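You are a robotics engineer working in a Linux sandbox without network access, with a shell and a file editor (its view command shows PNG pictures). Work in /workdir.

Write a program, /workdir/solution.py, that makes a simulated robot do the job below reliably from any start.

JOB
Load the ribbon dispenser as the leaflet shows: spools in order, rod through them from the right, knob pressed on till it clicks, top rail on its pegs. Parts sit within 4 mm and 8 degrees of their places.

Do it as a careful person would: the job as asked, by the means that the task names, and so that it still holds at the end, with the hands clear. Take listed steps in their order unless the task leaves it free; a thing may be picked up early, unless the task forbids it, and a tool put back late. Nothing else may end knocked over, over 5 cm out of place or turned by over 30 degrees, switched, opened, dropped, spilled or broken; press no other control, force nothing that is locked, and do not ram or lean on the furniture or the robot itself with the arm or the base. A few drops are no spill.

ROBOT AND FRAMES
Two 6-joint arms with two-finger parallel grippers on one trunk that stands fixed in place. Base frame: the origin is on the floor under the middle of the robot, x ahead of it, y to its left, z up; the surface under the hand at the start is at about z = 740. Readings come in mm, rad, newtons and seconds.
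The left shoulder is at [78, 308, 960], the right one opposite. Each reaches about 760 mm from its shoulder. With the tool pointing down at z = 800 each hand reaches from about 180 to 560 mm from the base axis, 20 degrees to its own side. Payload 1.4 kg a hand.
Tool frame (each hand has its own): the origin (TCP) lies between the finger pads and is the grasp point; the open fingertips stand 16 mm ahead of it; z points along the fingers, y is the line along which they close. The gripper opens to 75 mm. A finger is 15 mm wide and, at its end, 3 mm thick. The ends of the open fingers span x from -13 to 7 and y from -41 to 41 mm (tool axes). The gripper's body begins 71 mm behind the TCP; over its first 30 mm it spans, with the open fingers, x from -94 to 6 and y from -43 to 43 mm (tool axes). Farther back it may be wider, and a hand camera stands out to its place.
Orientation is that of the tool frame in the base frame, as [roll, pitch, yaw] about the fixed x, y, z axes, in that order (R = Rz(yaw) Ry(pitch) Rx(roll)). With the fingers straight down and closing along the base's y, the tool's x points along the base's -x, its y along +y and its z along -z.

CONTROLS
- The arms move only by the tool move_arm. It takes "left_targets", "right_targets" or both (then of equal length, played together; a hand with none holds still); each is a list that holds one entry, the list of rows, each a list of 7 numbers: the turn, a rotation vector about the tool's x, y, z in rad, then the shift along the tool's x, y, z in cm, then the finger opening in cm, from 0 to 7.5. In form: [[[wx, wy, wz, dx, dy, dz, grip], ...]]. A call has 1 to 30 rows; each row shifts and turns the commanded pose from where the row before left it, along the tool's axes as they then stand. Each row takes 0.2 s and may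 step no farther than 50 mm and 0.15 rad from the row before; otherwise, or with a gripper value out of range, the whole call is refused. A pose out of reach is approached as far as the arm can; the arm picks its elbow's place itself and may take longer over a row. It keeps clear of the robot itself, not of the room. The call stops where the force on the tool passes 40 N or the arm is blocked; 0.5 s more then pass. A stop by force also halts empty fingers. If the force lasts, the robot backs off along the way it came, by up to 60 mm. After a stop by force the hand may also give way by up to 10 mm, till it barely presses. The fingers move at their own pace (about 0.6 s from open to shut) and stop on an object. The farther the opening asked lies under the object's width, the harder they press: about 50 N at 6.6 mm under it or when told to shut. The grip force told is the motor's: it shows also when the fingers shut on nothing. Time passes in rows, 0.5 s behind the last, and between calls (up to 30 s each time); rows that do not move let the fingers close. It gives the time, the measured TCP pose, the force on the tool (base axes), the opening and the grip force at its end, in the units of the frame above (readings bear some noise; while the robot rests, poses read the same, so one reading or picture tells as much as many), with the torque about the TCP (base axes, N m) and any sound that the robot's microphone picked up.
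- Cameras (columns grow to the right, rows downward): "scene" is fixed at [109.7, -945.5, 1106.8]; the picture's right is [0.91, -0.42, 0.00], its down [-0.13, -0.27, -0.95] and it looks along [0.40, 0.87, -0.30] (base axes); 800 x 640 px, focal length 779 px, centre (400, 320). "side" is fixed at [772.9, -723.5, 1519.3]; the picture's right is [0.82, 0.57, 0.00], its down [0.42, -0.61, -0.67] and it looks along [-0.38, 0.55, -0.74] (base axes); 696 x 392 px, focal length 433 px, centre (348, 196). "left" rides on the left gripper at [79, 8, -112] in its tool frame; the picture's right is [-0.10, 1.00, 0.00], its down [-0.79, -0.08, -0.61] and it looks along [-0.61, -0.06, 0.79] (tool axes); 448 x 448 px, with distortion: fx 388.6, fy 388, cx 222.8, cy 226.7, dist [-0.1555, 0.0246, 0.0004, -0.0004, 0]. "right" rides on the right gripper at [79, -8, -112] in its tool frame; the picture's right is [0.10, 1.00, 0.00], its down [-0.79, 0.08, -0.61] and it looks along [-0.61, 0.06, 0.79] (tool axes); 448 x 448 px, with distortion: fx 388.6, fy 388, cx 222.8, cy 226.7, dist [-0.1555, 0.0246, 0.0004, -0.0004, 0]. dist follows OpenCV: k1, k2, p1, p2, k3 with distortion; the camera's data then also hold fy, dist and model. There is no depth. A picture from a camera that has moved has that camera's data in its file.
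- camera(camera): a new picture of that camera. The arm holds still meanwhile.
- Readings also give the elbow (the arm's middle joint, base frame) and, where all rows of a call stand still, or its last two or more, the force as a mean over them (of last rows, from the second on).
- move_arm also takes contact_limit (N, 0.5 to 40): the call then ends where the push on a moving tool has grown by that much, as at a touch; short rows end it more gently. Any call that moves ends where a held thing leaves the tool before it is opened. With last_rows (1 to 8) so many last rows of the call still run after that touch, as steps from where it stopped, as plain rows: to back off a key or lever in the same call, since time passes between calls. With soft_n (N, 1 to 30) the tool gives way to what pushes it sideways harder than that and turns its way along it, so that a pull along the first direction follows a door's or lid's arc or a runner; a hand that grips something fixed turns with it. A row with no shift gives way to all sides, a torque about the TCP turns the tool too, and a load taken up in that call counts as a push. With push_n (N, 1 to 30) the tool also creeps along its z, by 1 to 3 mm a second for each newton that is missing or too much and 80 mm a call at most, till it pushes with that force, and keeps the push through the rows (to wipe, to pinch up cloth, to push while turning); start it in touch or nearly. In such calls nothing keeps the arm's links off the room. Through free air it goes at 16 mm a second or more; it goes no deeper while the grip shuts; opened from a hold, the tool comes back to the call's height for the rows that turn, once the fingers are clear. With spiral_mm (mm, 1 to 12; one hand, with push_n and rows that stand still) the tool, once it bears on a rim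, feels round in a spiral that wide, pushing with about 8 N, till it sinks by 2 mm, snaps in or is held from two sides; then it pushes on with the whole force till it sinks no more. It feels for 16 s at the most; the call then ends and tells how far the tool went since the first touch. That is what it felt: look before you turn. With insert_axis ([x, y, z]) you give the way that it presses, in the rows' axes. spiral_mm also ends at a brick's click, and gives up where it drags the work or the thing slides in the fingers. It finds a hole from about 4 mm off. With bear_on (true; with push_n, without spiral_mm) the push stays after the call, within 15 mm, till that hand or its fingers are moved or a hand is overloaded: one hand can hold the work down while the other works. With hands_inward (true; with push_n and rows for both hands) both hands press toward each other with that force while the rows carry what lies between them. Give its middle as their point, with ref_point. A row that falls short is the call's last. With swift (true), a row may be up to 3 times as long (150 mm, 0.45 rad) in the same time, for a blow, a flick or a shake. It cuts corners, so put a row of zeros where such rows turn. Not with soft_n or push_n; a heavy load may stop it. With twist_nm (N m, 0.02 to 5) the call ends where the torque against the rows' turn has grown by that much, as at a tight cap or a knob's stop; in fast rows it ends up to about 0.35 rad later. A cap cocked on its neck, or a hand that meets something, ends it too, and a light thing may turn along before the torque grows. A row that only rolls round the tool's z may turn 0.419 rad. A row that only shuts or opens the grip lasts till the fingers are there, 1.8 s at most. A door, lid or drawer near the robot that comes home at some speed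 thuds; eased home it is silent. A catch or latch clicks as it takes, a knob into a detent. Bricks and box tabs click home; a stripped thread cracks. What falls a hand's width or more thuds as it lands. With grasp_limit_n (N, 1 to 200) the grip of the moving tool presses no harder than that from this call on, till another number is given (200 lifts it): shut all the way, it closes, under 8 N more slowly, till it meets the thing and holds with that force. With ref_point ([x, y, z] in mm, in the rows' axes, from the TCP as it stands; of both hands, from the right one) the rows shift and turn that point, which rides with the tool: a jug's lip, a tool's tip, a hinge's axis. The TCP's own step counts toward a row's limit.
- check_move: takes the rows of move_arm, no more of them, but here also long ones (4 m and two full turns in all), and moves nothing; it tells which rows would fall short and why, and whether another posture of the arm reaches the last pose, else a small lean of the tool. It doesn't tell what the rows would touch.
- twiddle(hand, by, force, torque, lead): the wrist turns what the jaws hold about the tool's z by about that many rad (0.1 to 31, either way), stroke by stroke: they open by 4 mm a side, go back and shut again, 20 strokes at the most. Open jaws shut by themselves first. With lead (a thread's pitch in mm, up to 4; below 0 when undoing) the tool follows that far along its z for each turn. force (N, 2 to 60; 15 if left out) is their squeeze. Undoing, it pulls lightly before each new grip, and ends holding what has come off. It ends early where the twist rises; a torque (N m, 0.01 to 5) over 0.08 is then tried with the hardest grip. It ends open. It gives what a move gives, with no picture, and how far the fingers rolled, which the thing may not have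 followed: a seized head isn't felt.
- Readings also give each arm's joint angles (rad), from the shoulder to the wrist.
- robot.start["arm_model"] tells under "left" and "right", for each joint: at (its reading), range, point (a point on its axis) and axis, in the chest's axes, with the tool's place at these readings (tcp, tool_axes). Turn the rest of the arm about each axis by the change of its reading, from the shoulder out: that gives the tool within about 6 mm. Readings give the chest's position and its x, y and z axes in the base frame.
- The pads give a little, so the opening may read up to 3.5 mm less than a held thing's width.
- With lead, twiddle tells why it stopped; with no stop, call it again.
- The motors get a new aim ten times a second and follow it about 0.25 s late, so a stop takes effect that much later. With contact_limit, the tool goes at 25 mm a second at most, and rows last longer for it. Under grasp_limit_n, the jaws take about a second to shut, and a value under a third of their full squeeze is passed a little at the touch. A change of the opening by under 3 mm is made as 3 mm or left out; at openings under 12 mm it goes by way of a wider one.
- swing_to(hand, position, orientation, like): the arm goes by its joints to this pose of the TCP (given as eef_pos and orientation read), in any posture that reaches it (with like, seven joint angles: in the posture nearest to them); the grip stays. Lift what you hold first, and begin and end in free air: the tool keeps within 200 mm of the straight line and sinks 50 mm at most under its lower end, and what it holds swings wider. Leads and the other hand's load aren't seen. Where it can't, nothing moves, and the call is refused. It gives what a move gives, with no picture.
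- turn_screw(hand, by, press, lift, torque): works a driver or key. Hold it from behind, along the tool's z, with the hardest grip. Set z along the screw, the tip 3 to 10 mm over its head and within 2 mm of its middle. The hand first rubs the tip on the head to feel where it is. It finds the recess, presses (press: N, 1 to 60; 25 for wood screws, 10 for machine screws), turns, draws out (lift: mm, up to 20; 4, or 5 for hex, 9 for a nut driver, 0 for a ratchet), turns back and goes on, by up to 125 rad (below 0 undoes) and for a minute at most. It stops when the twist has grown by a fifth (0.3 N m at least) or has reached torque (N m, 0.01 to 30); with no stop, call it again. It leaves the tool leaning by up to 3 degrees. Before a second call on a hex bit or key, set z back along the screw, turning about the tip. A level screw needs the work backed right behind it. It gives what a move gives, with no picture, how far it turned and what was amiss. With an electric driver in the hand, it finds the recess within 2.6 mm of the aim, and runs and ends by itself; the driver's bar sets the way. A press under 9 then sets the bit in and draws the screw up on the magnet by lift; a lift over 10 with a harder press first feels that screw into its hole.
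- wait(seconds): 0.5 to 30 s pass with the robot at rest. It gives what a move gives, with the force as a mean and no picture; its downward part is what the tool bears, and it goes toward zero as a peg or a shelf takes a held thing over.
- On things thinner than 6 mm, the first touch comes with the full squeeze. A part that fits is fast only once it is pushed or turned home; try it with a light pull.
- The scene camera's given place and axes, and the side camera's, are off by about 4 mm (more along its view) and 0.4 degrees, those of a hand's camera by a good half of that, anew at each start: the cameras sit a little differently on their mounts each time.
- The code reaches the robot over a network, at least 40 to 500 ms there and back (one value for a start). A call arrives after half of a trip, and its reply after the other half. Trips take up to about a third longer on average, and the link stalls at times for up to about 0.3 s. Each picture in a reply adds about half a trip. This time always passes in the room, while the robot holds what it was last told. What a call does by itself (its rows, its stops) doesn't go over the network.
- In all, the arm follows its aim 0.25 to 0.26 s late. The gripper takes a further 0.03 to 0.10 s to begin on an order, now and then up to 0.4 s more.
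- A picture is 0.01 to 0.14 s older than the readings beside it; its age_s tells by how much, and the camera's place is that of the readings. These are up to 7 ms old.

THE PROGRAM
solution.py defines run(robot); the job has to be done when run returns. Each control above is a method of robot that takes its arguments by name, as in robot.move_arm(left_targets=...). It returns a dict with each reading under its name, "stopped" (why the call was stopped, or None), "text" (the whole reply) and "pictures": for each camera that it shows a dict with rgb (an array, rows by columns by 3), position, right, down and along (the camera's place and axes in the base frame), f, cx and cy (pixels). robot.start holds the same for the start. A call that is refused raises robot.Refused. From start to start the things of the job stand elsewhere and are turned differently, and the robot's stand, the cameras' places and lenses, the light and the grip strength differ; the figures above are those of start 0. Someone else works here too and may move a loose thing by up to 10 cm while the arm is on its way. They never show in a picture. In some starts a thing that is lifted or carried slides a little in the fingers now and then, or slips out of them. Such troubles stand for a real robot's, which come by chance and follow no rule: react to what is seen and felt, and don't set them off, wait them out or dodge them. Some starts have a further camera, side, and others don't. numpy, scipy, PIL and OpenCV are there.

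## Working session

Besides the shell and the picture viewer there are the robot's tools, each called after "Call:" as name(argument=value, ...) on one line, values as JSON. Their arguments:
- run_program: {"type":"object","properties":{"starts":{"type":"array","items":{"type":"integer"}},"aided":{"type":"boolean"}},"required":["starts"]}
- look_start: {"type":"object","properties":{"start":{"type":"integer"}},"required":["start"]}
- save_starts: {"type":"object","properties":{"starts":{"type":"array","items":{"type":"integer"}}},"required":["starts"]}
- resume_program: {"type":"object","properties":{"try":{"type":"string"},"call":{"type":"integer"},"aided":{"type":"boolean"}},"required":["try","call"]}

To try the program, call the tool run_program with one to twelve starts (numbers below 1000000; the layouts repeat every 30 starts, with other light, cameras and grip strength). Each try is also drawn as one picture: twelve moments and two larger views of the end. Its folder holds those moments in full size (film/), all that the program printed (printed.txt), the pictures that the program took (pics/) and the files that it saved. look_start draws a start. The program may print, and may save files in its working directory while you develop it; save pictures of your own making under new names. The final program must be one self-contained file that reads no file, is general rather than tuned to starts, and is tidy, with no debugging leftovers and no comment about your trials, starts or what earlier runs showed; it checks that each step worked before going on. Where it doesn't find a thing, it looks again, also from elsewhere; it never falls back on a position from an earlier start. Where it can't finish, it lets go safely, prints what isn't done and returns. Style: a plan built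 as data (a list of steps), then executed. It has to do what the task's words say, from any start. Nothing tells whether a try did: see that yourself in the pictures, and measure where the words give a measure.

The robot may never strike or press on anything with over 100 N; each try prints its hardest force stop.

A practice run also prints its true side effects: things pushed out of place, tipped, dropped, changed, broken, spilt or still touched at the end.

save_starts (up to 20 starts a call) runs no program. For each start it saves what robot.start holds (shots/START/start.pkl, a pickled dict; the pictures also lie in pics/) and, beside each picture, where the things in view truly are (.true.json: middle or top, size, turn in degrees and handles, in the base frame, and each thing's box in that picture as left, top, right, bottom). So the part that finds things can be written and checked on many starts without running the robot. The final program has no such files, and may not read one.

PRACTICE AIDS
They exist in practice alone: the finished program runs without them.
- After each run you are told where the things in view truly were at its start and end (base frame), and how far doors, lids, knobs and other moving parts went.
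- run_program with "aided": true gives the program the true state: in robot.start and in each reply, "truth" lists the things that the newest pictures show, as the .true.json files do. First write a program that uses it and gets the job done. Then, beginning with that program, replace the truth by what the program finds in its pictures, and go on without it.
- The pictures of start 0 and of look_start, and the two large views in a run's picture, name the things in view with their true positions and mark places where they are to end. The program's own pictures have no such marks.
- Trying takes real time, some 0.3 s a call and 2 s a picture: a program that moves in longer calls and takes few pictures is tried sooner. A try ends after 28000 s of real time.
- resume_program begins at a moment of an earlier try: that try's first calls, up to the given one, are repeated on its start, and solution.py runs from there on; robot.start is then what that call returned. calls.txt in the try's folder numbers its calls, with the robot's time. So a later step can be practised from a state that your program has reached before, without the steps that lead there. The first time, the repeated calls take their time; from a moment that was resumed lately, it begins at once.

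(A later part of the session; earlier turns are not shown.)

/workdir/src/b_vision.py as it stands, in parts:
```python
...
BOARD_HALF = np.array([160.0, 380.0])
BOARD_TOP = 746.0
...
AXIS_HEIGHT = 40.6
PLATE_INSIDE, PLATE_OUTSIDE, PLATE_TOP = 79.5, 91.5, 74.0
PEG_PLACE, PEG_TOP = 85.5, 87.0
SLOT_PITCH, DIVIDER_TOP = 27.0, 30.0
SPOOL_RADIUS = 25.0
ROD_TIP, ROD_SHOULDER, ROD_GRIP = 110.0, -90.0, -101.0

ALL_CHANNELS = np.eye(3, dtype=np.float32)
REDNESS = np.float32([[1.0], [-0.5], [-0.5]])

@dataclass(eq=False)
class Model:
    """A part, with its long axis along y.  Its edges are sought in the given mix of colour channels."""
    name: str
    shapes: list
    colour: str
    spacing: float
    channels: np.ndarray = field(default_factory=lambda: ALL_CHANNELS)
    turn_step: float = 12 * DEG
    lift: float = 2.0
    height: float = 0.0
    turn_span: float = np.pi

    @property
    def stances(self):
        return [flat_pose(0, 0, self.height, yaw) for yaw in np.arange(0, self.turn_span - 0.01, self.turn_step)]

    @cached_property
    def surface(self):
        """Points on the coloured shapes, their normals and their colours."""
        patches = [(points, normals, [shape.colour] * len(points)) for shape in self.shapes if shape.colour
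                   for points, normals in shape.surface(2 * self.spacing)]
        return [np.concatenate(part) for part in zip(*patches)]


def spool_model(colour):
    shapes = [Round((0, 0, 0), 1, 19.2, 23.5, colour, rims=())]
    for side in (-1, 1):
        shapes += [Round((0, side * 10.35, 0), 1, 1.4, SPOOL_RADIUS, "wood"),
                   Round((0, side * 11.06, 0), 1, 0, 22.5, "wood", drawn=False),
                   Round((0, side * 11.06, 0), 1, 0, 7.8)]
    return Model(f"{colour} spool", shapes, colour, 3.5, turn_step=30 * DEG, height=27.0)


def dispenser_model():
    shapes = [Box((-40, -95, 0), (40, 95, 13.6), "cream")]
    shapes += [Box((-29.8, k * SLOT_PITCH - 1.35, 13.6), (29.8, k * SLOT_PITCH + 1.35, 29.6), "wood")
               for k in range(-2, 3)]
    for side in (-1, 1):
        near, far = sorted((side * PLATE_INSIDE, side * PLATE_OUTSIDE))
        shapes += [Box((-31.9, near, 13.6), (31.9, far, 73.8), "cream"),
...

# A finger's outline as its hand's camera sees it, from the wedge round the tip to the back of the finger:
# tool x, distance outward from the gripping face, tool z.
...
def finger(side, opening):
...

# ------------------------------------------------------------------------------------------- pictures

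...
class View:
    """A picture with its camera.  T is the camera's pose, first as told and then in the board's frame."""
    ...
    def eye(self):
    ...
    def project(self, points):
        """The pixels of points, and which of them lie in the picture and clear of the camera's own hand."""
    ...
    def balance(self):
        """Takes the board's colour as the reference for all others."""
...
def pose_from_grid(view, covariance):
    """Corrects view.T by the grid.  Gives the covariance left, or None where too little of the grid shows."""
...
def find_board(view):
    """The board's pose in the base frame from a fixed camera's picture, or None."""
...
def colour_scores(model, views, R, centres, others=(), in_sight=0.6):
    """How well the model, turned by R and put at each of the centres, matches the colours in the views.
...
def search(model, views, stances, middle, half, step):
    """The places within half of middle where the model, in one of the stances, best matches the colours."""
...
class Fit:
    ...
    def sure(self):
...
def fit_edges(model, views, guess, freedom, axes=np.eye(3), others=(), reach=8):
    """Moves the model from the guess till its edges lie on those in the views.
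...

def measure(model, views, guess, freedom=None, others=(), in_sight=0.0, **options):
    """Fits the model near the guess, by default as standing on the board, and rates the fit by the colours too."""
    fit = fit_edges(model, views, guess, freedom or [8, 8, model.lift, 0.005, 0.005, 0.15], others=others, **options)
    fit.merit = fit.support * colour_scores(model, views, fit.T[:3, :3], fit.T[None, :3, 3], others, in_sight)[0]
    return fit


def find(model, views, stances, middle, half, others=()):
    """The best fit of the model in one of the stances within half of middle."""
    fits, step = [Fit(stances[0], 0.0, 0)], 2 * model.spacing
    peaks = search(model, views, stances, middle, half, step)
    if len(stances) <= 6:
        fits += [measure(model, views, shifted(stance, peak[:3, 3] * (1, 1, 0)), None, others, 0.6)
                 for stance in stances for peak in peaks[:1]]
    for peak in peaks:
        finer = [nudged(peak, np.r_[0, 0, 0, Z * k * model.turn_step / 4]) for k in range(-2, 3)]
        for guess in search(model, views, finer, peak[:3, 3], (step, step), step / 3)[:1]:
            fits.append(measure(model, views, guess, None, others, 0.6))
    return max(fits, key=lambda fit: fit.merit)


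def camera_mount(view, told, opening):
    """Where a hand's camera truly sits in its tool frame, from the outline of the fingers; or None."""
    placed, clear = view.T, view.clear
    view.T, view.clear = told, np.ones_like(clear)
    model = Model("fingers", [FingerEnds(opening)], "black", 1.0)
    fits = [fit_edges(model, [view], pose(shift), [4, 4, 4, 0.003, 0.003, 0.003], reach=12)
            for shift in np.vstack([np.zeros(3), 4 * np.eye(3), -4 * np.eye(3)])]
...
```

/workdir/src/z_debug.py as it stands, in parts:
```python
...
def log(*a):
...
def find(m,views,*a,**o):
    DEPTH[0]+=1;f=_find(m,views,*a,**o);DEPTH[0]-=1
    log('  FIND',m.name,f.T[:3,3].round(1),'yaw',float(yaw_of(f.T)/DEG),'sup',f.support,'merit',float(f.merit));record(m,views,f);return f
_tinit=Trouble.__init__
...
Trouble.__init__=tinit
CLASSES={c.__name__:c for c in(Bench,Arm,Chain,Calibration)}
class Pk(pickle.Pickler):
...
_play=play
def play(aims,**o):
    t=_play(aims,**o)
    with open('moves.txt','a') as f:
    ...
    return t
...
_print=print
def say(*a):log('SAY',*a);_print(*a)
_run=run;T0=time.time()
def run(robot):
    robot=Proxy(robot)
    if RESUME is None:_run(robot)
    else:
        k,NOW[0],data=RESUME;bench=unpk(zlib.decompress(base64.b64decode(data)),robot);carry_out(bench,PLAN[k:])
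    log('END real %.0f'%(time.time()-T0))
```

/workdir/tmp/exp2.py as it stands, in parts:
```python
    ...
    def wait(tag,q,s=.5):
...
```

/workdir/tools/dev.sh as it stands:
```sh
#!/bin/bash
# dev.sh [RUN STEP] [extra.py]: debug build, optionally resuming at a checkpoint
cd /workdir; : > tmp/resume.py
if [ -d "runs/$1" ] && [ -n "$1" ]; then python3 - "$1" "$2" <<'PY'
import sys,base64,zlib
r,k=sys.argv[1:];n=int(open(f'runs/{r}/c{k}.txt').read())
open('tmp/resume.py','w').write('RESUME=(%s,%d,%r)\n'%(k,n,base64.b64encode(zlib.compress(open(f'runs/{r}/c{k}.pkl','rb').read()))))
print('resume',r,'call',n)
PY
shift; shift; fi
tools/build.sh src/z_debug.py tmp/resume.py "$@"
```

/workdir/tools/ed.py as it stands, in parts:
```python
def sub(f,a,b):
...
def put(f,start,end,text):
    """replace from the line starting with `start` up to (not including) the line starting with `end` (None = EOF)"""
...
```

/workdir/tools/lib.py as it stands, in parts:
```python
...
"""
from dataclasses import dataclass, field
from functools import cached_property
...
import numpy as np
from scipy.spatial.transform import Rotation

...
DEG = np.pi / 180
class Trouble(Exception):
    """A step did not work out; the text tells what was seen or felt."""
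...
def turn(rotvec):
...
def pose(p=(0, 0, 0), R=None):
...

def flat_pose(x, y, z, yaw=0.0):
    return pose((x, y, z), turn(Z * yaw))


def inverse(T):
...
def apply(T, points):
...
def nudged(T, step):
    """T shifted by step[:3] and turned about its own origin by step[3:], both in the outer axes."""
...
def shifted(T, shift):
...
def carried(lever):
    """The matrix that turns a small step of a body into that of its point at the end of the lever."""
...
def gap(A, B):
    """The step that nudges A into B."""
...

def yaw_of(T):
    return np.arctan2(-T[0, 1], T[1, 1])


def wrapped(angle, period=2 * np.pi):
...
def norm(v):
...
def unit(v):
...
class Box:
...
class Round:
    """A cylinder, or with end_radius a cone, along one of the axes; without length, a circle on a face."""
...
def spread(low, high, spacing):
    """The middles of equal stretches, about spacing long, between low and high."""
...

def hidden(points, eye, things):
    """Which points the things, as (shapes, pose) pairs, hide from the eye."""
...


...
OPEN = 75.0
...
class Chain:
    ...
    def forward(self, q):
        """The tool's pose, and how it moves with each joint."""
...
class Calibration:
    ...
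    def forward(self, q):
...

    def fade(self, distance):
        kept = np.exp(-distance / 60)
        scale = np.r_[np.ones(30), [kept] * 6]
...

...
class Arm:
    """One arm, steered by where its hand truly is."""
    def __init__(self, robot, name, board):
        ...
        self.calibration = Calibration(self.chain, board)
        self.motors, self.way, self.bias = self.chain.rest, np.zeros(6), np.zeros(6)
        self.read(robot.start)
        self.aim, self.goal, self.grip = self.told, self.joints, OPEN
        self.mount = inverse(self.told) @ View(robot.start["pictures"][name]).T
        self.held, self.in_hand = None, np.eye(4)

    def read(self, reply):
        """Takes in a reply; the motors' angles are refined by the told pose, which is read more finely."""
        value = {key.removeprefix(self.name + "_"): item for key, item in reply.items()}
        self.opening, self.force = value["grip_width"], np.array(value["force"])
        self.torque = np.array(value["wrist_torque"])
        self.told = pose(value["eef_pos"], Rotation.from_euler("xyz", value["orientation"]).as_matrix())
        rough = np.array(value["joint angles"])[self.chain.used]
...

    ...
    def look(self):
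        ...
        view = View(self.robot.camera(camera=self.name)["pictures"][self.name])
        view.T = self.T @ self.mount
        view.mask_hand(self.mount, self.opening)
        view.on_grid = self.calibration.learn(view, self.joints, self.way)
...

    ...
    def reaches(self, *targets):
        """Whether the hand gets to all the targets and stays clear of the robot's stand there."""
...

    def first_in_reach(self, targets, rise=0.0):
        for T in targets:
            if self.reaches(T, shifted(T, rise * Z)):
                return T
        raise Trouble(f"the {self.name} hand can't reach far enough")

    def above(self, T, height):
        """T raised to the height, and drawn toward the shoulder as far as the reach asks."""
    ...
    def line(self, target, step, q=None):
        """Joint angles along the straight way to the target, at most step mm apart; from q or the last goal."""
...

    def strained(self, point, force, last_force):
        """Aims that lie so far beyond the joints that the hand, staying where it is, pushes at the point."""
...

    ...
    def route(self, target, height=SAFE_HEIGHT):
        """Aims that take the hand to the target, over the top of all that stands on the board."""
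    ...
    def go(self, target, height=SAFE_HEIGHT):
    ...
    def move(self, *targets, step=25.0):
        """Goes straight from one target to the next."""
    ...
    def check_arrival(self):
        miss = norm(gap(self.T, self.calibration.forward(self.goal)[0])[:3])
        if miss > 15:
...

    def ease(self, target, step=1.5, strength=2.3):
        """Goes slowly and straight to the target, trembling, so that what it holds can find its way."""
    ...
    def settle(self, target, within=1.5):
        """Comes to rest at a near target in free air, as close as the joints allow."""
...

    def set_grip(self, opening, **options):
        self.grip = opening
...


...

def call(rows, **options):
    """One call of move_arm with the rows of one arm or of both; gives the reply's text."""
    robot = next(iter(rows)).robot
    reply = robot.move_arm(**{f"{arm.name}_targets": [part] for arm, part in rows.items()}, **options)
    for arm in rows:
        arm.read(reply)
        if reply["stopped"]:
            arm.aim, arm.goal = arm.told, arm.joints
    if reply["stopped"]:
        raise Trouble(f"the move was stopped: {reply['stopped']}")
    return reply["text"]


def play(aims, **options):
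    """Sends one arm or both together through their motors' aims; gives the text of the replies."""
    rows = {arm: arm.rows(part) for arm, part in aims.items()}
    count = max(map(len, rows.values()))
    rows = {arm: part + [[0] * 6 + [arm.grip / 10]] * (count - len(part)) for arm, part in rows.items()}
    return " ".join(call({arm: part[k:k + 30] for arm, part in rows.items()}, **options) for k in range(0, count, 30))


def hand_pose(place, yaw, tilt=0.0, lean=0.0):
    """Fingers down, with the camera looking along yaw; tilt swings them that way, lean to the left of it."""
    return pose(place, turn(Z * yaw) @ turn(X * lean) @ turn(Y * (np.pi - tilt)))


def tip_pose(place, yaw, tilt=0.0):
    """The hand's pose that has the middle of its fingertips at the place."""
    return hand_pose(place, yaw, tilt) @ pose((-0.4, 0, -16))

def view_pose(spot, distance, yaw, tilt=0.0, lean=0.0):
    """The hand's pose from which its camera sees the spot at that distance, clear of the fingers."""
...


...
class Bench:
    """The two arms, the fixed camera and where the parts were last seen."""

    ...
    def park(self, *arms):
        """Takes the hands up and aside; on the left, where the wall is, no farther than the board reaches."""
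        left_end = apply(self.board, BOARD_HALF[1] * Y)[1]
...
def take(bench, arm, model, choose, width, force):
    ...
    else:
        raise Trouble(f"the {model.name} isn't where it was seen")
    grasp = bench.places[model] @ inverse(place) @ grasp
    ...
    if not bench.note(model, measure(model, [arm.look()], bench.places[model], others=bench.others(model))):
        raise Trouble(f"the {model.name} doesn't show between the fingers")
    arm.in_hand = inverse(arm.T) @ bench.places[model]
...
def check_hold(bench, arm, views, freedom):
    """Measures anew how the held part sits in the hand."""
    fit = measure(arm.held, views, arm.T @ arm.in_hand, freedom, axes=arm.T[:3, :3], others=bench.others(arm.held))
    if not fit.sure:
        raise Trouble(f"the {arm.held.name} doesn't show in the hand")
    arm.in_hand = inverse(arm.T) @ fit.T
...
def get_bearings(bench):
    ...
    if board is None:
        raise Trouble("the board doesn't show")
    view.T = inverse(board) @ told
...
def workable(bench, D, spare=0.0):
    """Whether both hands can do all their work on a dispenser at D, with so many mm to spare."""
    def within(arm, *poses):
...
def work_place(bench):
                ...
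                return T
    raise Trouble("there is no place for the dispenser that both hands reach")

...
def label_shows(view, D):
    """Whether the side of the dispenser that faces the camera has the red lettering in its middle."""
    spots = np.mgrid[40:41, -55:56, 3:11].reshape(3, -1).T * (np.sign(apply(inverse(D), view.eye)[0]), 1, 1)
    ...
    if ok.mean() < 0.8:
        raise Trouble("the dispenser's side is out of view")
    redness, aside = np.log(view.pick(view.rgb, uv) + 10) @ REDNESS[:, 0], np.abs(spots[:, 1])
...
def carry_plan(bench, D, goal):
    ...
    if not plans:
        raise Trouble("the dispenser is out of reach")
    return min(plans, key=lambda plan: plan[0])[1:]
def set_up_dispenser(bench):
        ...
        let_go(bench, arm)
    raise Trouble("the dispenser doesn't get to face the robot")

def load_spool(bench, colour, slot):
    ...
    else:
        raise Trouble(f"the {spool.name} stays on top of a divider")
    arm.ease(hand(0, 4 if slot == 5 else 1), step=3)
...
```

View /workdir/tmp/a.png

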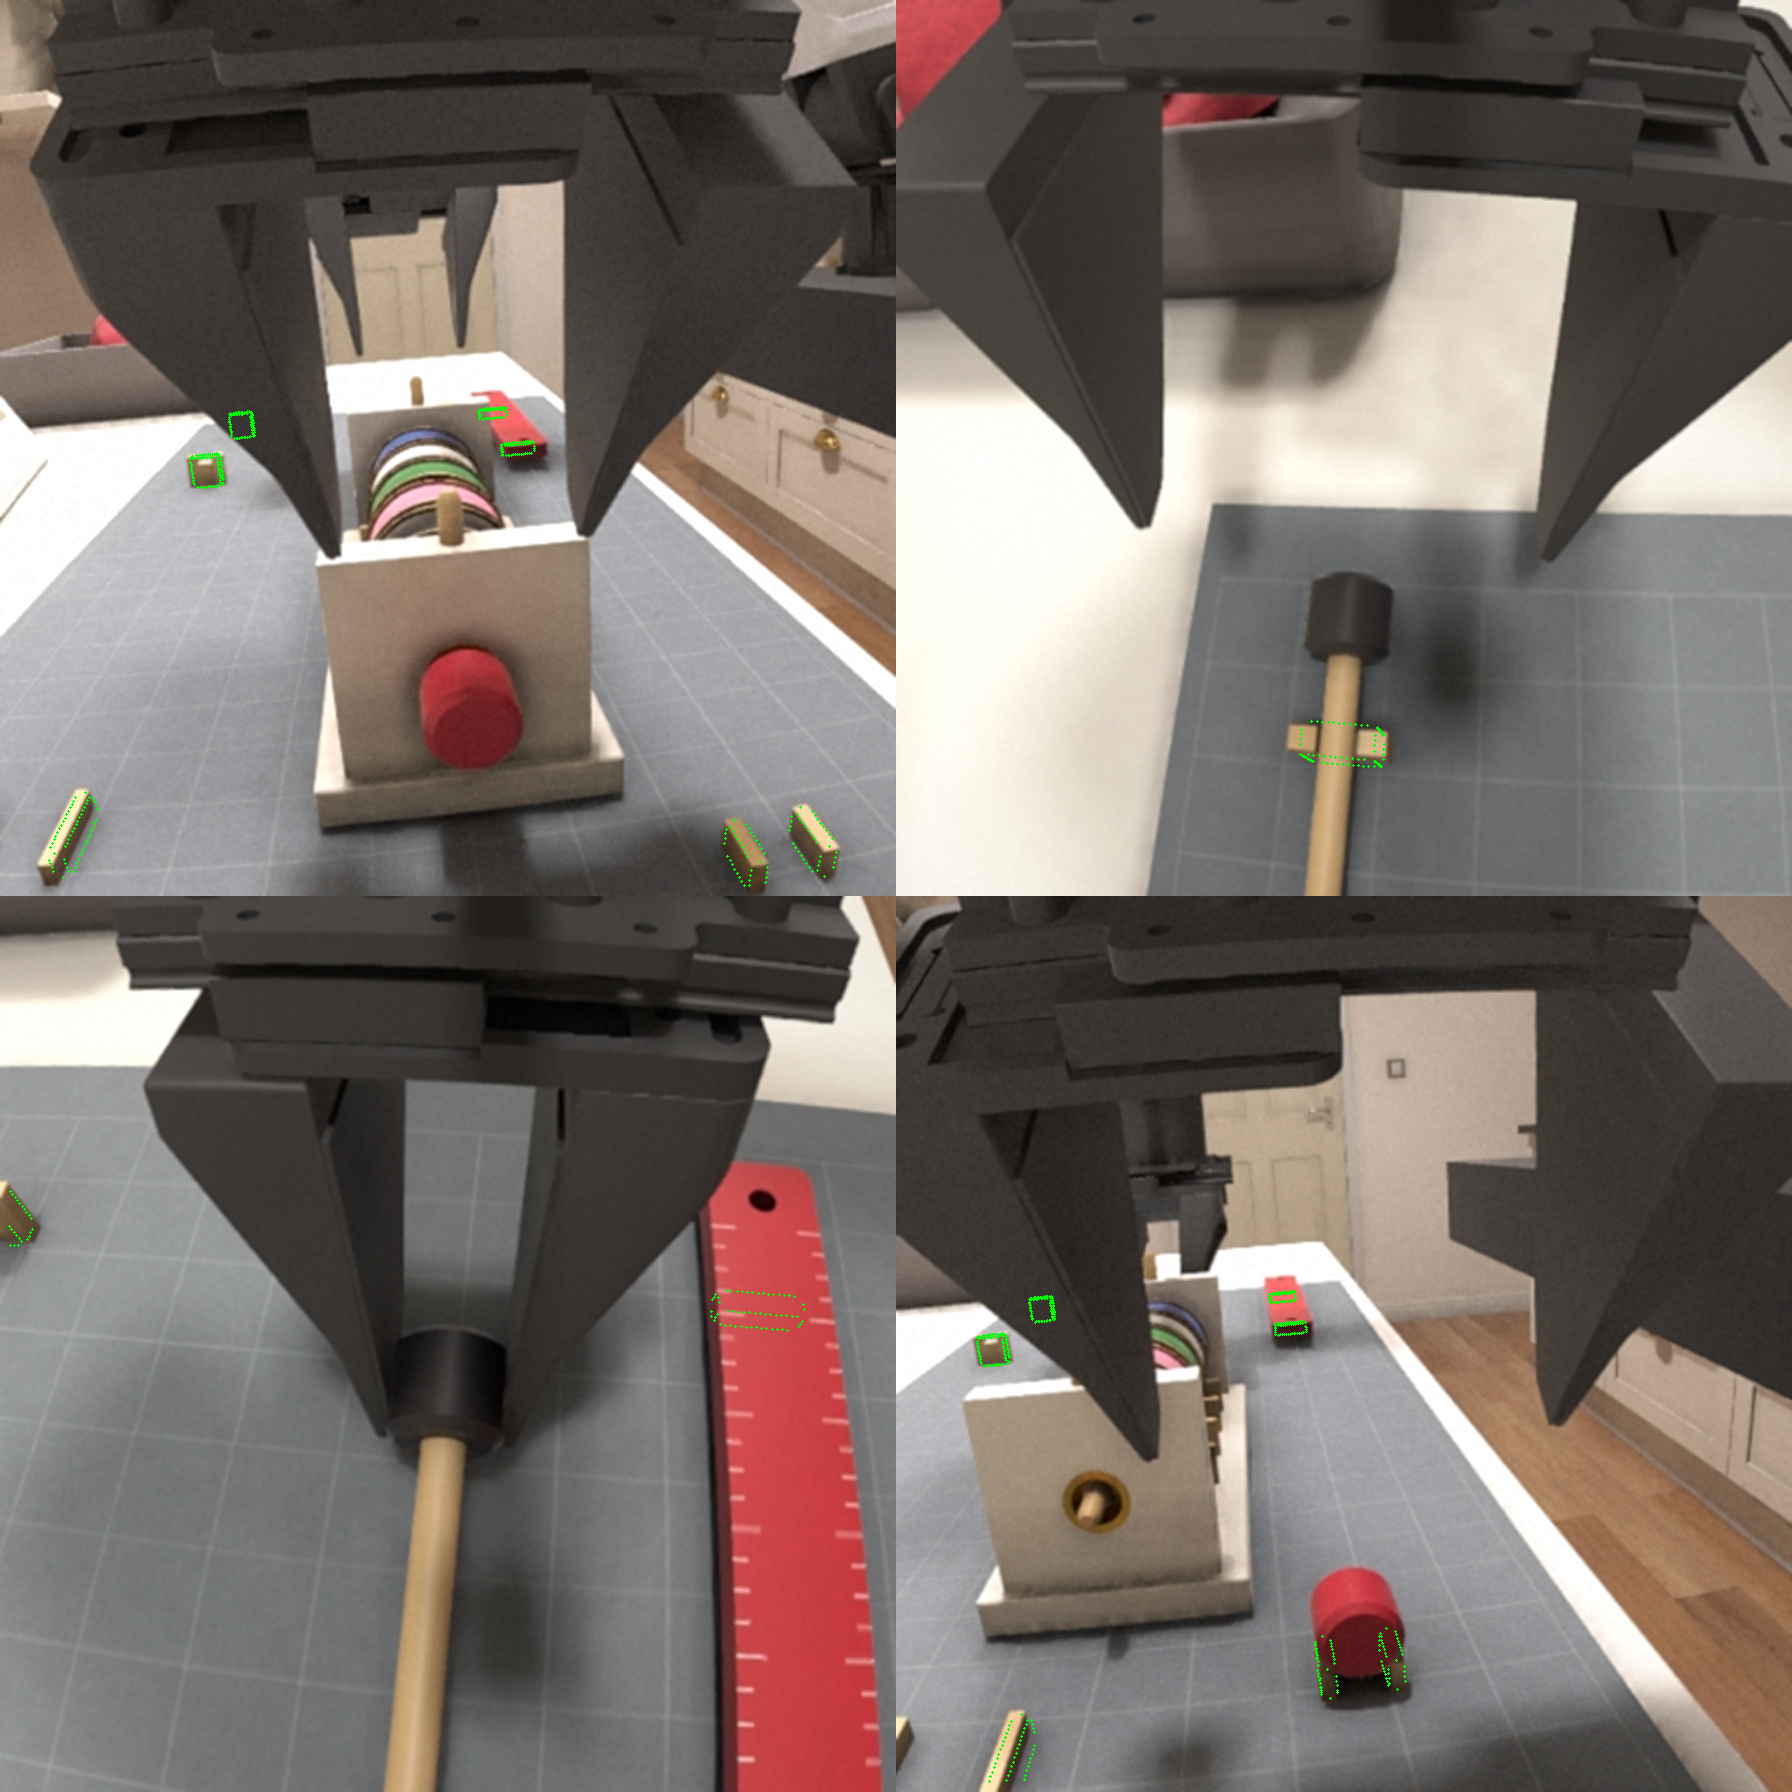

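```bash
cd /workdir && grep -h "placed\|seated\|enter" runs/017_start0/log.txt | cut -c1-150; grep -A3 "look 18\|look 19\|look 43\|look 44" runs/017_start0/log.txt | cut -c1-150; cp -r src tmp/src_v1
```

```text
80/220 enter 1.20 [-0.41  0.16  7.96]
81/225 seated [-0.17 -0.1   2.02]
85/230 placed [ 0.08  0.45 -0.32  0.   -0.    0.28] 0.94 0.52
106/285 enter 1.20 [2.1  0.08 9.9 ]
107/290 seated [-0.03 -0.64  1.57]
111/295 placed [ 0.12 -0.44 -0.52 -0.   -0.    0.11] 0.87 0.50
131/347 enter 1.20 [ 0.38 -0.06  8.8 ]
132/352 seated [0.04 0.71 2.31]
136/357 placed [ 0.    0.89 -0.54 -0.04 -0.    0.14] 0.79 0.52
156/411 enter 1.20 [0.9  0.07 8.85]
157/416 seated [ 0.8  -0.68  3.68]
161/421 placed [-0.14 -0.58 -0.43 -0.03  0.    0.03] 0.82 0.60
184/489 enter 1.20 [ 0.83 -0.09 10.64]
185/494 seated [0.67 1.46 2.12]
189/498 placed [-0.15  0.62 -0.54 -0.02 -0.    0.18] 0.71 0.29
209/552 enter 1.20 [-0.2   0.75  8.32]
210/557 seated [1.55 0.9  5.28]
214/562 placed [-0.07 -0.3  -0.25  0.   -0.    0.04] 0.76 0.32
73/198  look 18 left True [ 0.1  0.  -0.4  0.1  0.1  0.1] creep 0.3 at [-30. 135. 111.] grip 49.40
73/198   fit red spool [ 0.  -0.2 -1.2 -0.1  0.   0. ] sup 0.85 merit 0.74 n 93
73/198   fit dispenser [ 0.3 -0.  -0.2 -0.1 -0.   0.2] sup 0.89 merit 0.56 n 273
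77/207  look 19 left True [-0.1 -0.5 -0.3  0.   0.  -0.1] creep 0.2 at [-29. 143.  69.] grip 49.40
77/207   fit red spool [-0.  -0.   0.2 -0.4  0.   0. ] sup 0.68 merit 0.59 n 57
77/207   fit dispenser [ 0.2  0.1 -0.2 -0.1 -0.1  0.1] sup 0.87 merit 0.61 n 276
80/220 enter 1.20 [-0.41  0.16  7.96]
--
201/526  look 43 left True [-0.3  0.6 -1.5  0.2  0.1  0. ] creep 2.2 at [-29.  20. 106.] grip 49.10
201/526   fit blue spool [ 0.1  0.3 -0.   0.2  0.  -0.1] sup 0.94 merit 0.92 n 93
201/526   fit dispenser [-0.1  0.3 -0.   0.  -0.   0. ] sup 0.91 merit 0.00 n 64
205/535  look 44 left True [-0.4 -0.1  0.3 -0.   0.1 -0. ] creep 0.3 at [-29.  14.  68.] grip 49.10
205/535   fit blue spool [-0.1  1.3  0.2  0.7 -0.   0.1] sup 0.88 merit 0.51 n 69
205/535   fit dispenser [-0.  -0.1 -0.  -0.   0.   0. ] sup 0.91 merit 0.00 n 53
209/552 enter 1.20 [-0.2   0.75  8.32]
```

```bash
cd /workdir/tools && python3 - <<'EOF'
from ed import *
put('b','@dataclass(eq=False)','# A finger','''@dataclass(eq=False)
class Model:
    """A part, with its long axis along y.

    rests lists the heights of its middle and the pitches (degrees) with which it may lie, first in its holder
    and then on the bare board; perches those on top of the dispenser.  Its edges are sought in the given mix
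    of colour channels.
    """
    name: str
    shapes: list
    colour: str
    spacing: float
    rests: tuple = ((0, 0),)
    perches: tuple = ()
    holder: tuple = ()
    channels: np.ndarray = field(default_factory=lambda: ALL_CHANNELS)
    turn_step: float = 12 * DEG
    turn_span: float = np.pi
    lift: float = 2.0
    rolls: bool = False
    two_way: bool = False

    def stances(self, height, pitch):
        span = 0.1 if pitch == 90 else 2 * np.pi if pitch else self.turn_span
        return [flat_pose(0, 0, height, yaw, pitch * DEG) for yaw in np.arange(0, span - 0.01, self.turn_step)]

    @cached_property
    def surface(self):
        """Points on the coloured shapes, their normals and their colours."""
        patches = [(points, normals, [shape.colour] * len(points)) for shape in self.shapes if shape.colour
                   for points, normals in shape.surface(2 * self.spacing)]
        return [np.concatenate(part) for part in zip(*patches)]


def blocks(x, y, half_x, half_y, top):
    """A holder: two blocks on the board, one at x, y and one opposite."""
    return [Box((k * x - half_x, k * y - half_y, 0), (k * x + half_x, k * y + half_y, top)) for k in (-1, 1)]


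def spool_model(colour):
    shapes = [Round((0, 0, 0), 1, 19.2, 23.5, colour, rims=())]
    for side in (-1, 1):
        shapes += [Round((0, side * 10.35, 0), 1, 1.4, SPOOL_RADIUS, "wood"),
                   Round((0, side * 11.06, 0), 1, 0, 22.5, "wood", drawn=False),
                   Round((0, side * 11.06, 0), 1, 0, 7.8)]
    return Model(f"{colour} spool", shapes, colour, 3.5, ((27, 0), (25, 0), (11, 90)),
                 ((AXIS_HEIGHT, 0), (54, 0), (52, 35), (41, 90)), blocks(17.5, 0, 1.5, 12, 9),
                 turn_step=30 * DEG, rolls=True, two_way=True)


def dispenser_model():
    shapes = [Box((-40, -95, 0), (40, 95, 13.6), "cream")]
    shapes += [Box((-29.8, k * SLOT_PITCH - 1.35, 13.6), (29.8, k * SLOT_PITCH + 1.35, 29.6), "wood")
               for k in range(-2, 3)]
    for side in (-1, 1):
        near, far = sorted((side * PLATE_INSIDE, side * PLATE_OUTSIDE))
        shapes += [Box((-31.9, near, 13.6), (31.9, far, 73.8), "cream"),
                   Round((0, side * PEG_PLACE, 79), 2, 10, 3, rims=()),
                   Round((0, near, AXIS_HEIGHT), 1, 0, 9.5), Round((0, far, AXIS_HEIGHT), 1, 0, 9.5),
                   Round((side * 18, 0, 18), 1, 2 * PLATE_INSIDE, 4, "wood", rims=())]
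    return Model("dispenser", shapes, "cream", 5.0, lift=0.3)


DISPENSER = dispenser_model()
ROD = Model("rod", [Round((0, -99, 0), 1, 18, 10.7, "black"), Round((0, 3, 0), 1, 186, 4, "wood", rims=()),
                    Round((0, 104, 0), 1, 8, 2.8, "wood", rims=()), Round((0, 109.6, 0), 1, 0, 1.7),
                    Round((0, -110, 0), 1, 0, 8.5)], "wood", 3.0, ((20, 0), (7.5, -2)), ((39, 1), (30, 7)),
            blocks(0, 70, 10.5, 3, 23), turn_step=6 * DEG, turn_span=2 * np.pi, rolls=True)
KNOB = Model("knob", [Round((0, 0, 0), 1, 17.5, 11, "red"), Round((0, -10, 0), 1, 0, 7.5, "red", drawn=False),
                      Round((0, 10, 0), 1, 0, 7.5, "red", drawn=False)], "red", 2.0, ((16.5, 0), (11, 0), (10, 90)),
             ((AXIS_HEIGHT, 0),), blocks(9, 0, 1.5, 7, 9), REDNESS, 30 * DEG, rolls=True)
RAIL = Model("rail", [Box((-14, -98, -4.5), (14, 98, 4.5), "red"), Round((0, -PEG_PLACE, 4.5), 2, 0, 3.5),
                      Round((0, PEG_PLACE, 4.5), 2, 0, 3.5)], "red", 3.0, ((11.4, 0), (4.5, 0)),
             ((RAIL_HEIGHT, 0), (89, 0), (70, 0)), blocks(0, 60, 11, 3, 7), REDNESS, two_way=True)

''')
sub('b','''ROD_TIP, ROD_SHOULDER, ROD_GRIP = 110.0, -90.0, -101.0''','''ROD_TIP, ROD_MIDDLE, KNOB_ON_ROD = 110.0, -2.5, 108.0
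RAIL_HEIGHT = 78.5''')
sub('b','''PEG_PLACE, PEG_TOP = 85.5, 87.0
SLOT_PITCH, DIVIDER_TOP = 27.0, 30.0''','''PEG_PLACE = 85.5
SLOT_PITCH = 27.0''')
sub('b','''@dataclass
class FingerEnds:''','''def hand_points(opening):
    """Points on the outside of a hand, in its tool frame: the fingers, the gripper's body and the camera."""
    shares = spread(0, 1, 0.25)[:, None, None]
    fingers = [(outline[:-1] + shares * np.diff(outline, axis=0)).reshape(-1, 3)
               for outline in (finger(-1, opening), finger(1, opening))]
    body = np.mgrid[-94:7:20, -43:44:21.5, -71:-70].reshape(3, -1).T
    camera = [(x, y, z) for x, z in ((62, -125), (96, -99), (110, -117)) for y in range(-30, 31, 15)]
    return np.vstack([*fingers, body, camera])


@dataclass
class FingerEnds:''')
put('b','def measure(','def camera_mount','''def measure(model, views, guess, freedom=None, others=(), in_sight=0.0, **options):
    """Fits the model near the guess, by default as standing level, and rates the fit by the colours too."""
    fit = fit_edges(model, views, guess, freedom or [8, 8, model.lift, 0.005, 0.005, 0.15], others=others, **options)
    fit.merit = fit.support * colour_scores(model, views, fit.T[:3, :3], fit.T[None, :3, 3], others, in_sight)[0]
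    return fit


def find(model, views, rests, middle, half, others=()):
    """The best fit of the model in one of the rests within half of middle; a clear fit ends the search."""
    fits, step = [Fit(np.eye(4), 0.0, 0)], 2 * model.spacing
    for rest in rests:
        stances = model.stances(*rest)
        peaks = search(model, views, stances, middle, half, step)
        guesses = [shifted(stance, peak[:3, 3] * (1, 1, 0))
                   for peak in peaks[:1] for stance in stances if len(stances) <= 6]
        for peak in peaks:
            finer = [nudged(peak, np.r_[0, 0, 0, Z * k * model.turn_step / 4]) for k in range(-2, 3)]
            guesses += search(model, views, finer, peak[:3, 3], (step, step), step / 3)[:1]
        freedom = None if rest == model.rests[0] else ASKEW
        fits += [measure(model, views, guess, freedom, others, 0.6) for guess in guesses]
        if max(fit.merit for fit in fits) > 0.55:
            break
    return max(fits, key=lambda fit: fit.merit)


''')
sub('b','''ALL_CHANNELS =''','''ASKEW = [8, 8, 3, 0.08, 0.08, 0.15]
ALL_CHANNELS =''')
sub('a','''def flat_pose(x, y, z, yaw=0.0):
    return pose((x, y, z), turn(Z * yaw))''','''def flat_pose(x, y, z, yaw=0.0, pitch=0.0):
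    """A pose whose x axis is level; pitch raises its y axis."""
    return pose((x, y, z), turn(Z * yaw) @ turn(X * pitch))''')
sub('a','''def yaw_of(T):''','''def distance(A, B, lever=0.0):
    """How far B is from A; a turn counts as the way that it moves the end of the lever."""
    return norm(gap(A, B) * (1, 1, 1, lever, lever, lever))


def yaw_of(T):''')
sub('a','''def hidden(points''','''def points_on(things):
    """Points on the things, given as (shapes, pose) pairs."""
    return np.vstack([apply(T, points) for shapes, T in things for shape in shapes for points, _ in shape.surface(8)])


def hidden(points''')
sub('a','from scipy.spatial.transform','from scipy.spatial import cKDTree\nfrom scipy.spatial.transform')

# arm
sub('c','''        self.motors, self.way, self.bias = self.chain.rest, np.zeros(6), np.zeros(6)
''','''        self.motors, self.way, self.bias = self.chain.rest, np.zeros(6), np.zeros(6)
        self.sounds = []
''')
sub('c','''        self.mount = inverse(self.told) @ View(robot.start["pictures"][name]).T
        self.held, self.in_hand = None, np.eye(4)
''','''        view = View(robot.start["pictures"][name])
        self.mount, self.mount_known = inverse(self.told) @ view.T, False
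        self.check_mount(view)
        self.held, self.in_hand, self.way_out = None, np.eye(4), None

    def check_mount(self, view):
        if not self.mount_known and (mount := camera_mount(view, self.mount, self.opening)) is not None:
            self.mount, self.mount_known = mount, True
''')
sub('c','''        self.opening, self.force = value["grip_width"], np.array(value["force"])
        self.torque = np.array(value["wrist_torque"])
''','''        self.opening, self.force = value["grip_width"], np.array(value["force"])
        self.sounds += [line for line in reply["text"].splitlines() if line.startswith("heard")]
''')
sub('c','''        view.T = self.T @ self.mount
''','''        self.check_mount(view)
        view.T = self.T @ self.mount
''')
sub('c','''    def first_in_reach(self, targets, rise=0.0):
        for T in targets:
            if self.reaches(T, shifted(T, rise * Z)):
                return T
        raise Trouble(f"the {self.name} hand can't reach far enough")

''','')
sub('c','''    def fade(self, distance):
        kept = np.exp(-distance / 60)''','''    def fade(self, travel):
        kept = np.exp(-travel / 60)''')
sub('c','''        miss = norm(gap(self.T, self.calibration.forward(self.goal)[0])[:3])''','''        miss = distance(self.T, self.calibration.forward(self.goal)[0])''')
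sub('c','''    def set_grip(self, opening, **options):''','''    def aim_anew(self):
        """After a move that fell short, makes the place where the hand is the one that it is aimed at."""
        angles = Rotation.from_matrix(self.told[:3, :3]).as_euler("xyz")
        self.aim, self.goal = self.told, self.joints
        with suppress(self.robot.Refused):
            self.read(self.robot.swing_to(hand=self.name, position=self.aim[:3, 3].tolist(),
                                          orientation=angles.tolist()))

    def set_grip(self, opening, **options):''')
sub('a','from dataclasses import','from contextlib import suppress\nfrom dataclasses import')
put('c','def call(','def hand_pose','''def call(rows, **options):
    """One call of move_arm with the rows of one arm or of both."""
    robot = next(iter(rows)).robot
    try:
        reply = robot.move_arm(**{f"{arm.name}_targets": [part] for arm, part in rows.items()}, **options)
    except robot.Refused as refusal:
        faults = [f"the move was refused: {refusal}"]
    else:
        for arm in rows:
            arm.read(reply)
        faults = [line for line in reply["text"].splitlines() if "out of reach" in line or "leant on" in line]
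        faults += [reply["stopped"]] if reply["stopped"] else []
    if faults:
        for arm in rows:
            arm.aim_anew()
        raise Trouble(faults[-1])


def play(aims):
    """Sends one arm or both together through their motors' aims."""
    rows = {arm: arm.rows(part) for arm, part in aims.items()}
    count = max(map(len, rows.values()), default=0)
    rows = {arm: part + [[0] * 6 + [arm.grip / 10]] * (count - len(part)) for arm, part in rows.items()}
    for first in range(0, count, 30):
        call({arm: part[first:first + 30] for arm, part in rows.items()})


''')
put('c','def view_pose',None,'''def view_pose(spot, reach, yaw, tilt=0.0, lean=0.0):
    """The hand's pose from which its camera sees the spot that far away, clear of the fingers."""
    return hand_pose(spot, yaw, tilt, lean) @ pose((0.39 * reach - 79, 0, 112 - 0.92 * reach))


def sight(arm, spot, reach, yaws):
    """A pose that the arm gets to from which its camera sees the spot, looking along one of the yaws (degrees)."""
    for tilt, lean in ((10, 0), (20, 0), (0, 0), (15, 15), (15, -15), (-10, 0), (30, 0), (30, 30), (30, -30)):
        for yaw in yaws:
            T = view_pose(spot, reach, yaw * DEG, tilt * DEG, lean * DEG)
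            if arm.reaches(T):
                return T
    raise Trouble(f"the {arm.name} hand can't get its camera where it should look")
''')
EOF
cat > ../src/d_job.py <<'EOF'


# -------------------------------------------------------------------------------------------- the bench

ORDER = ("red", "black", "pink", "green", "white", "blue")
SPOOLS = {colour: spool_model(colour) for colour in (*ORDER, "yellow")}
PARTS = (DISPENSER, ROD, RAIL, *SPOOLS.values(), KNOB)

# Rounds of looks over the board: the spot for the left hand (the right one mirrors it) and the ways to look.
LOOKOUTS = (((-70, 320, (90, 0, -90)), (70, 300, (0,)), (50, 190, (90, 45)), (0, 45, (90,))),
            ((-100, 210, (45, 0)), (0, 340, (0, 45)), (100, 110, (45, 0)), (-90, 90, (90, 45))))


class Bench:
    """The two arms, the fixed camera and where the parts were last seen."""

    def __init__(self, robot):
        self.robot, self.arms = robot, []
        self.places, self.homes, self.fitted = {}, {}, set()

    def scene(self):
        view = View(self.robot.camera(camera="scene")["pictures"]["scene"])
        view.T = self.scene_pose
        view.balance()
        return view

    def others(self, *models):
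        """All parts but these, as (shapes, pose) pairs."""
        places = {**self.places, **{arm.held: arm.T @ arm.in_hand for arm in self.arms if arm.held}}
        return [(other.shapes, T) for other, T in places.items() if other not in models]

    def obstacles(self, *models):
        """All parts but these, and the holders that they were laid out in."""
        return self.others(*models) + [(model.holder, flat_pose(*T[:2, 3], 0, yaw_of(T)))
                                       for model, T in self.homes.items()]

    def set_place(self, model, T):
        """Keeps the part's place; what is fitted in the dispenser goes along with it."""
        if model is DISPENSER:
            for part in self.fitted & self.places.keys():
                self.places[part] = T @ inverse(self.places[model]) @ self.places[part]
        self.places[model] = T

    def note(self, model, fit):
        """Keeps a sure fit as the part's place, the way round that it was; tells whether it was sure."""
        if fit.sure:
            axis = fit.T[:3, 1]
            if model.turn_span == np.pi and axis @ self.places.get(model, np.eye(4))[:3, 1] < 0:
                axis = -axis
            yaw, pitch = np.arctan2(-axis[0], axis[1]), np.arcsin(axis[2])
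            if abs(pitch) > 80 * DEG:
                yaw, pitch = 0, np.sign(pitch) * np.pi / 2
            self.set_place(model, flat_pose(*fit.T[:3, 3], yaw, pitch if abs(pitch) > DEG else 0))
        return fit.sure

    def measure(self, model, views, place=None):
        """Fits the part near the place, by default its last one."""
        place = self.places[model] if place is None else place
        level = model is DISPENSER or distance(place, self.homes.get(model, place), 20) < 5
        return measure(model, views, place, None if level else ASKEW, self.others(model))

    def follow(self, model, views):
        """Measures the part at or near its last place; gives how far it lies from there."""
        before, fit = self.places[model], self.measure(model, views)
        if fit.support < 0.62 or not fit.sure:
            found = find(model, views, model.rests, before[:2, 3], (110, 110), self.others(model))
            fit = found if found.merit > fit.merit + 0.1 else fit
        if not self.note(model, fit):
            raise Trouble(f"the {model.name} isn't where it was seen")
        return distance(before, self.places[model], 50)

    def seek(self, model, views):
        """Looks for the part at its last place, all over the board and on the dispenser; tells if it is found."""
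        fits, others = [self.measure(model, views)] if model in self.places else [], self.others(model)
        if not (fits and fits[0].sure and fits[0].support > 0.62):
            fits.append(find(model, views, model.rests, np.zeros(2), BOARD_HALF + 30, others))
            if DISPENSER in self.places and model in self.homes and fits[-1].merit < 0.55:
                fits.append(find(model, views, model.perches, self.places[DISPENSER][:2, 3], (70, 220), others))
        return self.note(model, max(fits, key=lambda fit: fit.merit))

    def survey(self):
        """Looks over the whole board with both hands and the fixed camera for all loose parts."""
        views, missing = [], [model for model in PARTS if model not in self.fitted]
        for lookouts in LOOKOUTS:
            for x, y, yaws in lookouts:
                play({arm: arm.route(sight(arm, (x, y * arm.side, 0), 300, -arm.side * np.array(yaws)))
                      for arm in self.arms})
                views += [arm.look() for arm in self.arms]
            views.append(self.scene())
            missing = [model for model in missing if not self.seek(model, views)]
            self.homes = {**self.places, **self.homes}
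            if not missing:
                return
        for model in missing:
            if model is not SPOOLS["yellow"]:
                raise Trouble(f"can't find the {model.name}")

    def park(self, *arms):
        """Takes the hands up and aside; on the left, where the wall is, no farther than the board reaches."""
        left_end = apply(self.board, BOARD_HALF[1] * Y)[1]
        spots = {arm: inverse(self.board) @ hand_pose((290, min(420 * arm.side, left_end), 930), 0) for arm in arms}
        play({arm: arm.route(T) for arm, T in spots.items() if distance(arm.T, T) > 30})

    def other(self, arm):
        return self.right if arm is self.left else self.left


# --------------------------------------------------------------------------------- taking and letting go

@dataclass
class Grasp:
    """The hand's pose in a part's frame, the part's width there and the force that it takes."""
    T: np.ndarray
    width: float
    force: float

    @property
    def opening(self):
        return min(self.width + 28, OPEN)


def slanted(width, force, depth):
    """Grasps on a round part, from upright to as slanted as the hand allows, that reach so deep past its middle."""
    return [Grasp(hand_pose((0, 0, 0), yaw * DEG, tilt * DEG) @ pose((-0.4, 0, depth - 16)), width, force)
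            for tilt in (0, 25, -25, -45, 50) for yaw in (-90, 90)]


SPOOL_GRASPS = [Grasp(tip_pose((0, y, z), -90 * DEG, tilt * DEG), 50, 18)
                for y, z, tilt in ((2.6, -8, 0), *[(0, -8, 22)] * 4, (1, -6, 32))]
ROD_GRASP = Grasp(tip_pose((0, -99, -8), -90 * DEG, -10 * DEG), 21.4, 60)
KNOB_GRASP = Grasp(tip_pose((0, 1.5, -2.3), -90 * DEG, 38 * DEG), 22, 12)
RAIL_GRASPS = [Grasp(tip_pose((0, 0, z), 90 * DEG), 28, 40) for z in (-7.5, -3)]
DISPENSER_GRASPS = [Grasp(flat_pose(0, 0, 0, yaw * DEG) @ tip_pose((-2, 0, z), 0, tilt * DEG), width, 30)
                    for yaw, z, width in ((0, 22, 57), (180, 22, 57), (90, 19, 60), (-90, 19, 60))
                    for tilt in (0, 15, 30)]
SPARE_GRASPS = {
    **{spool: slanted(50, 18, 6) for spool in SPOOLS.values()}, KNOB: slanted(22, 20, 4),
    ROD: [Grasp(tip_pose((0, -99, -6), yaw * DEG, tilt * DEG), 21.4, 60) for tilt in (0, 25) for yaw in (-90, 90)],
    RAIL: [Grasp(tip_pose((0, y, z), 90 * DEG, tilt * DEG), 28, 40) for y in (0, -40, 40) for z, tilt in ((-3, 0), (-1, 25))],
}


def placings(model, T):
    """The poses that are the same to the part as T, beginning with those that leave the hand upright."""
    rolls = range(0, 360, 20) if abs(T[2, 1]) > 0.9 else (0, 8, 15, -8, 22, -15, 30)
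    for roll in rolls if model.rolls else (0,):
        for flip in (0, np.pi) if model.two_way else (0,):
            yield T @ pose(R=turn(-Y * roll * DEG) @ turn(Z * flip))


def is_free(hand, opening, obstacles):
    """Whether a hand can come down to this pose without touching the board or the obstacles."""
    points = apply(hand, hand_points(opening))
    return hand[2, 2] < -0.6 and points[:, 2].min() > 0.2 and not hidden(points, hand[:3, 3] + 5000 * Z, obstacles).any()


def hold_for(bench, arm, model, place, grasps):
    """The first of the grasps that the arm can use on the part at the place, and the placing for it; or None."""
    obstacles = bench.obstacles(model)
    for grasp in grasps:
        for placing in placings(model, place):
            hand = placing @ grasp.T
            if is_free(hand, grasp.opening, obstacles) and arm.reaches(hand, shifted(hand, 40 * Z)):
                return grasp, placing
    return None


def hole_shows(view, face):
    """Whether the end of the knob that lies at the origin of the pose face has a dark hole in its middle."""
    ring = KNOB.shapes[0].ring(spread(0, 2 * np.pi, 0.4))
    middle, rim = (np.median(view.pick(view.rgb[..., 0], view.project(apply(face, radius * ring))[0]))
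                   for radius in (1.5, 7))
    return middle < 0.7 * rim


def orient_knob(bench, view):
    """Turns the knob's place round where the picture shows that its hole is at the other end."""
    T = bench.places[KNOB]
    facing = unit(apply(inverse(T), view.eye))[1]
    if abs(facing) > 0.3 and hole_shows(view, T @ pose(np.sign(facing) * 10 * Y)) != (facing < 0):
        bench.places[KNOB] = flat_pose(*T[:3, 3], yaw_of(T) + np.pi * (abs(T[2, 1]) < 1), -np.arcsin(T[2, 1]))


def look_closely(bench, arm, model, grasps):
    """Hovers over the part till its place is confirmed; tells whether one of the grasps can be used there."""
    for _ in range(4):
        before = bench.places[model]
        if not (hold := hold_for(bench, arm, model, before, grasps)):
            return False
        hand = hold[1] @ hold[0].T
        arm.go(arm.above(hand @ pose(-40 * Z), hand[2, 3] + 65))
        bench.follow(model, [view := arm.look()])
        if model is KNOB:
            orient_knob(bench, view)
        if distance(before, bench.places[model], 50) < 8 and hold_for(bench, arm, model, bench.places[model], grasps):
            return True
    raise Trouble(f"the {model.name} doesn't stay in one place")


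def grip(bench, arm, model, grasps):
    """From above the part, goes down and grips it."""
    grasp, placing = hold_for(bench, arm, model, bench.places[model], grasps)
    way_round, arm.grip = inverse(bench.places[model]) @ placing, grasp.opening
    arm.move(shifted(placing @ grasp.T, 10 * Z))
    for _ in range(3):
        arm.settle(placing @ grasp.T)
        if not bench.note(model, bench.measure(model, [arm.look()])):
            raise Trouble(f"the {model.name} doesn't show between the fingers")
        placing = bench.places[model] @ way_round
        if distance(arm.T, placing @ grasp.T) < 3:
            break
    else:
        raise Trouble(f"the fingers don't get round the {model.name}")
    arm.in_hand = inverse(arm.T) @ placing
    arm.in_hand[1, 3] = 0
    arm.set_grip(0, grasp_limit_n=grasp.force)
    if not grasp.width - 5 < arm.opening < grasp.width + 2:
        raise Trouble(f"the fingers closed to {arm.opening:.0f} mm on the {model.name}, not to {grasp.width:.0f}")
    arm.held, arm.grasp = model, grasp


def still_held(arm):
    return arm.held is not None and arm.opening > arm.grasp.width - 6


def check_hold(bench, arm, views):
    """Measures anew how the held part sits in the hand."""
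    if not still_held(arm):
        raise Trouble(f"the {arm.held.name} has left the fingers")
    fits = []
    for pitch, reach in ((0, 8), (0, 16), (0.15, 16), (-0.15, 16)):
        guess = arm.T @ pose(R=turn(Y * pitch)) @ arm.in_hand
        fits.append(measure(arm.held, views, guess, [3, 0.5, 3, 0.02, 0.06, 0.02], bench.others(arm.held),
                            axes=arm.T[:3, :3], reach=reach))
        if fits[-1].sure and fits[-1].support > 0.62:
            break
    fit = max(fits, key=lambda fit: fit.merit)
    if not fit.sure:
        raise Trouble(f"the {arm.held.name} doesn't show in the hand")
    arm.in_hand = inverse(arm.T) @ fit.T


def let_go(bench, arm, away=45 * Z):
    """Opens the fingers, no wider than needed, and draws the hand away."""
    if arm.held:
        bench.note(arm.held, Fit(arm.T @ arm.in_hand, 1.0, 100))
    arm.held = arm.way_out = None
    arm.set_grip(min(arm.opening + 16, OPEN))
    arm.move(arm.above(shifted(arm.T, away * (1, 1, 0)), arm.T[2, 3] + away[2]), step=12)
    arm.grip = OPEN


def spare_places(bench, model):
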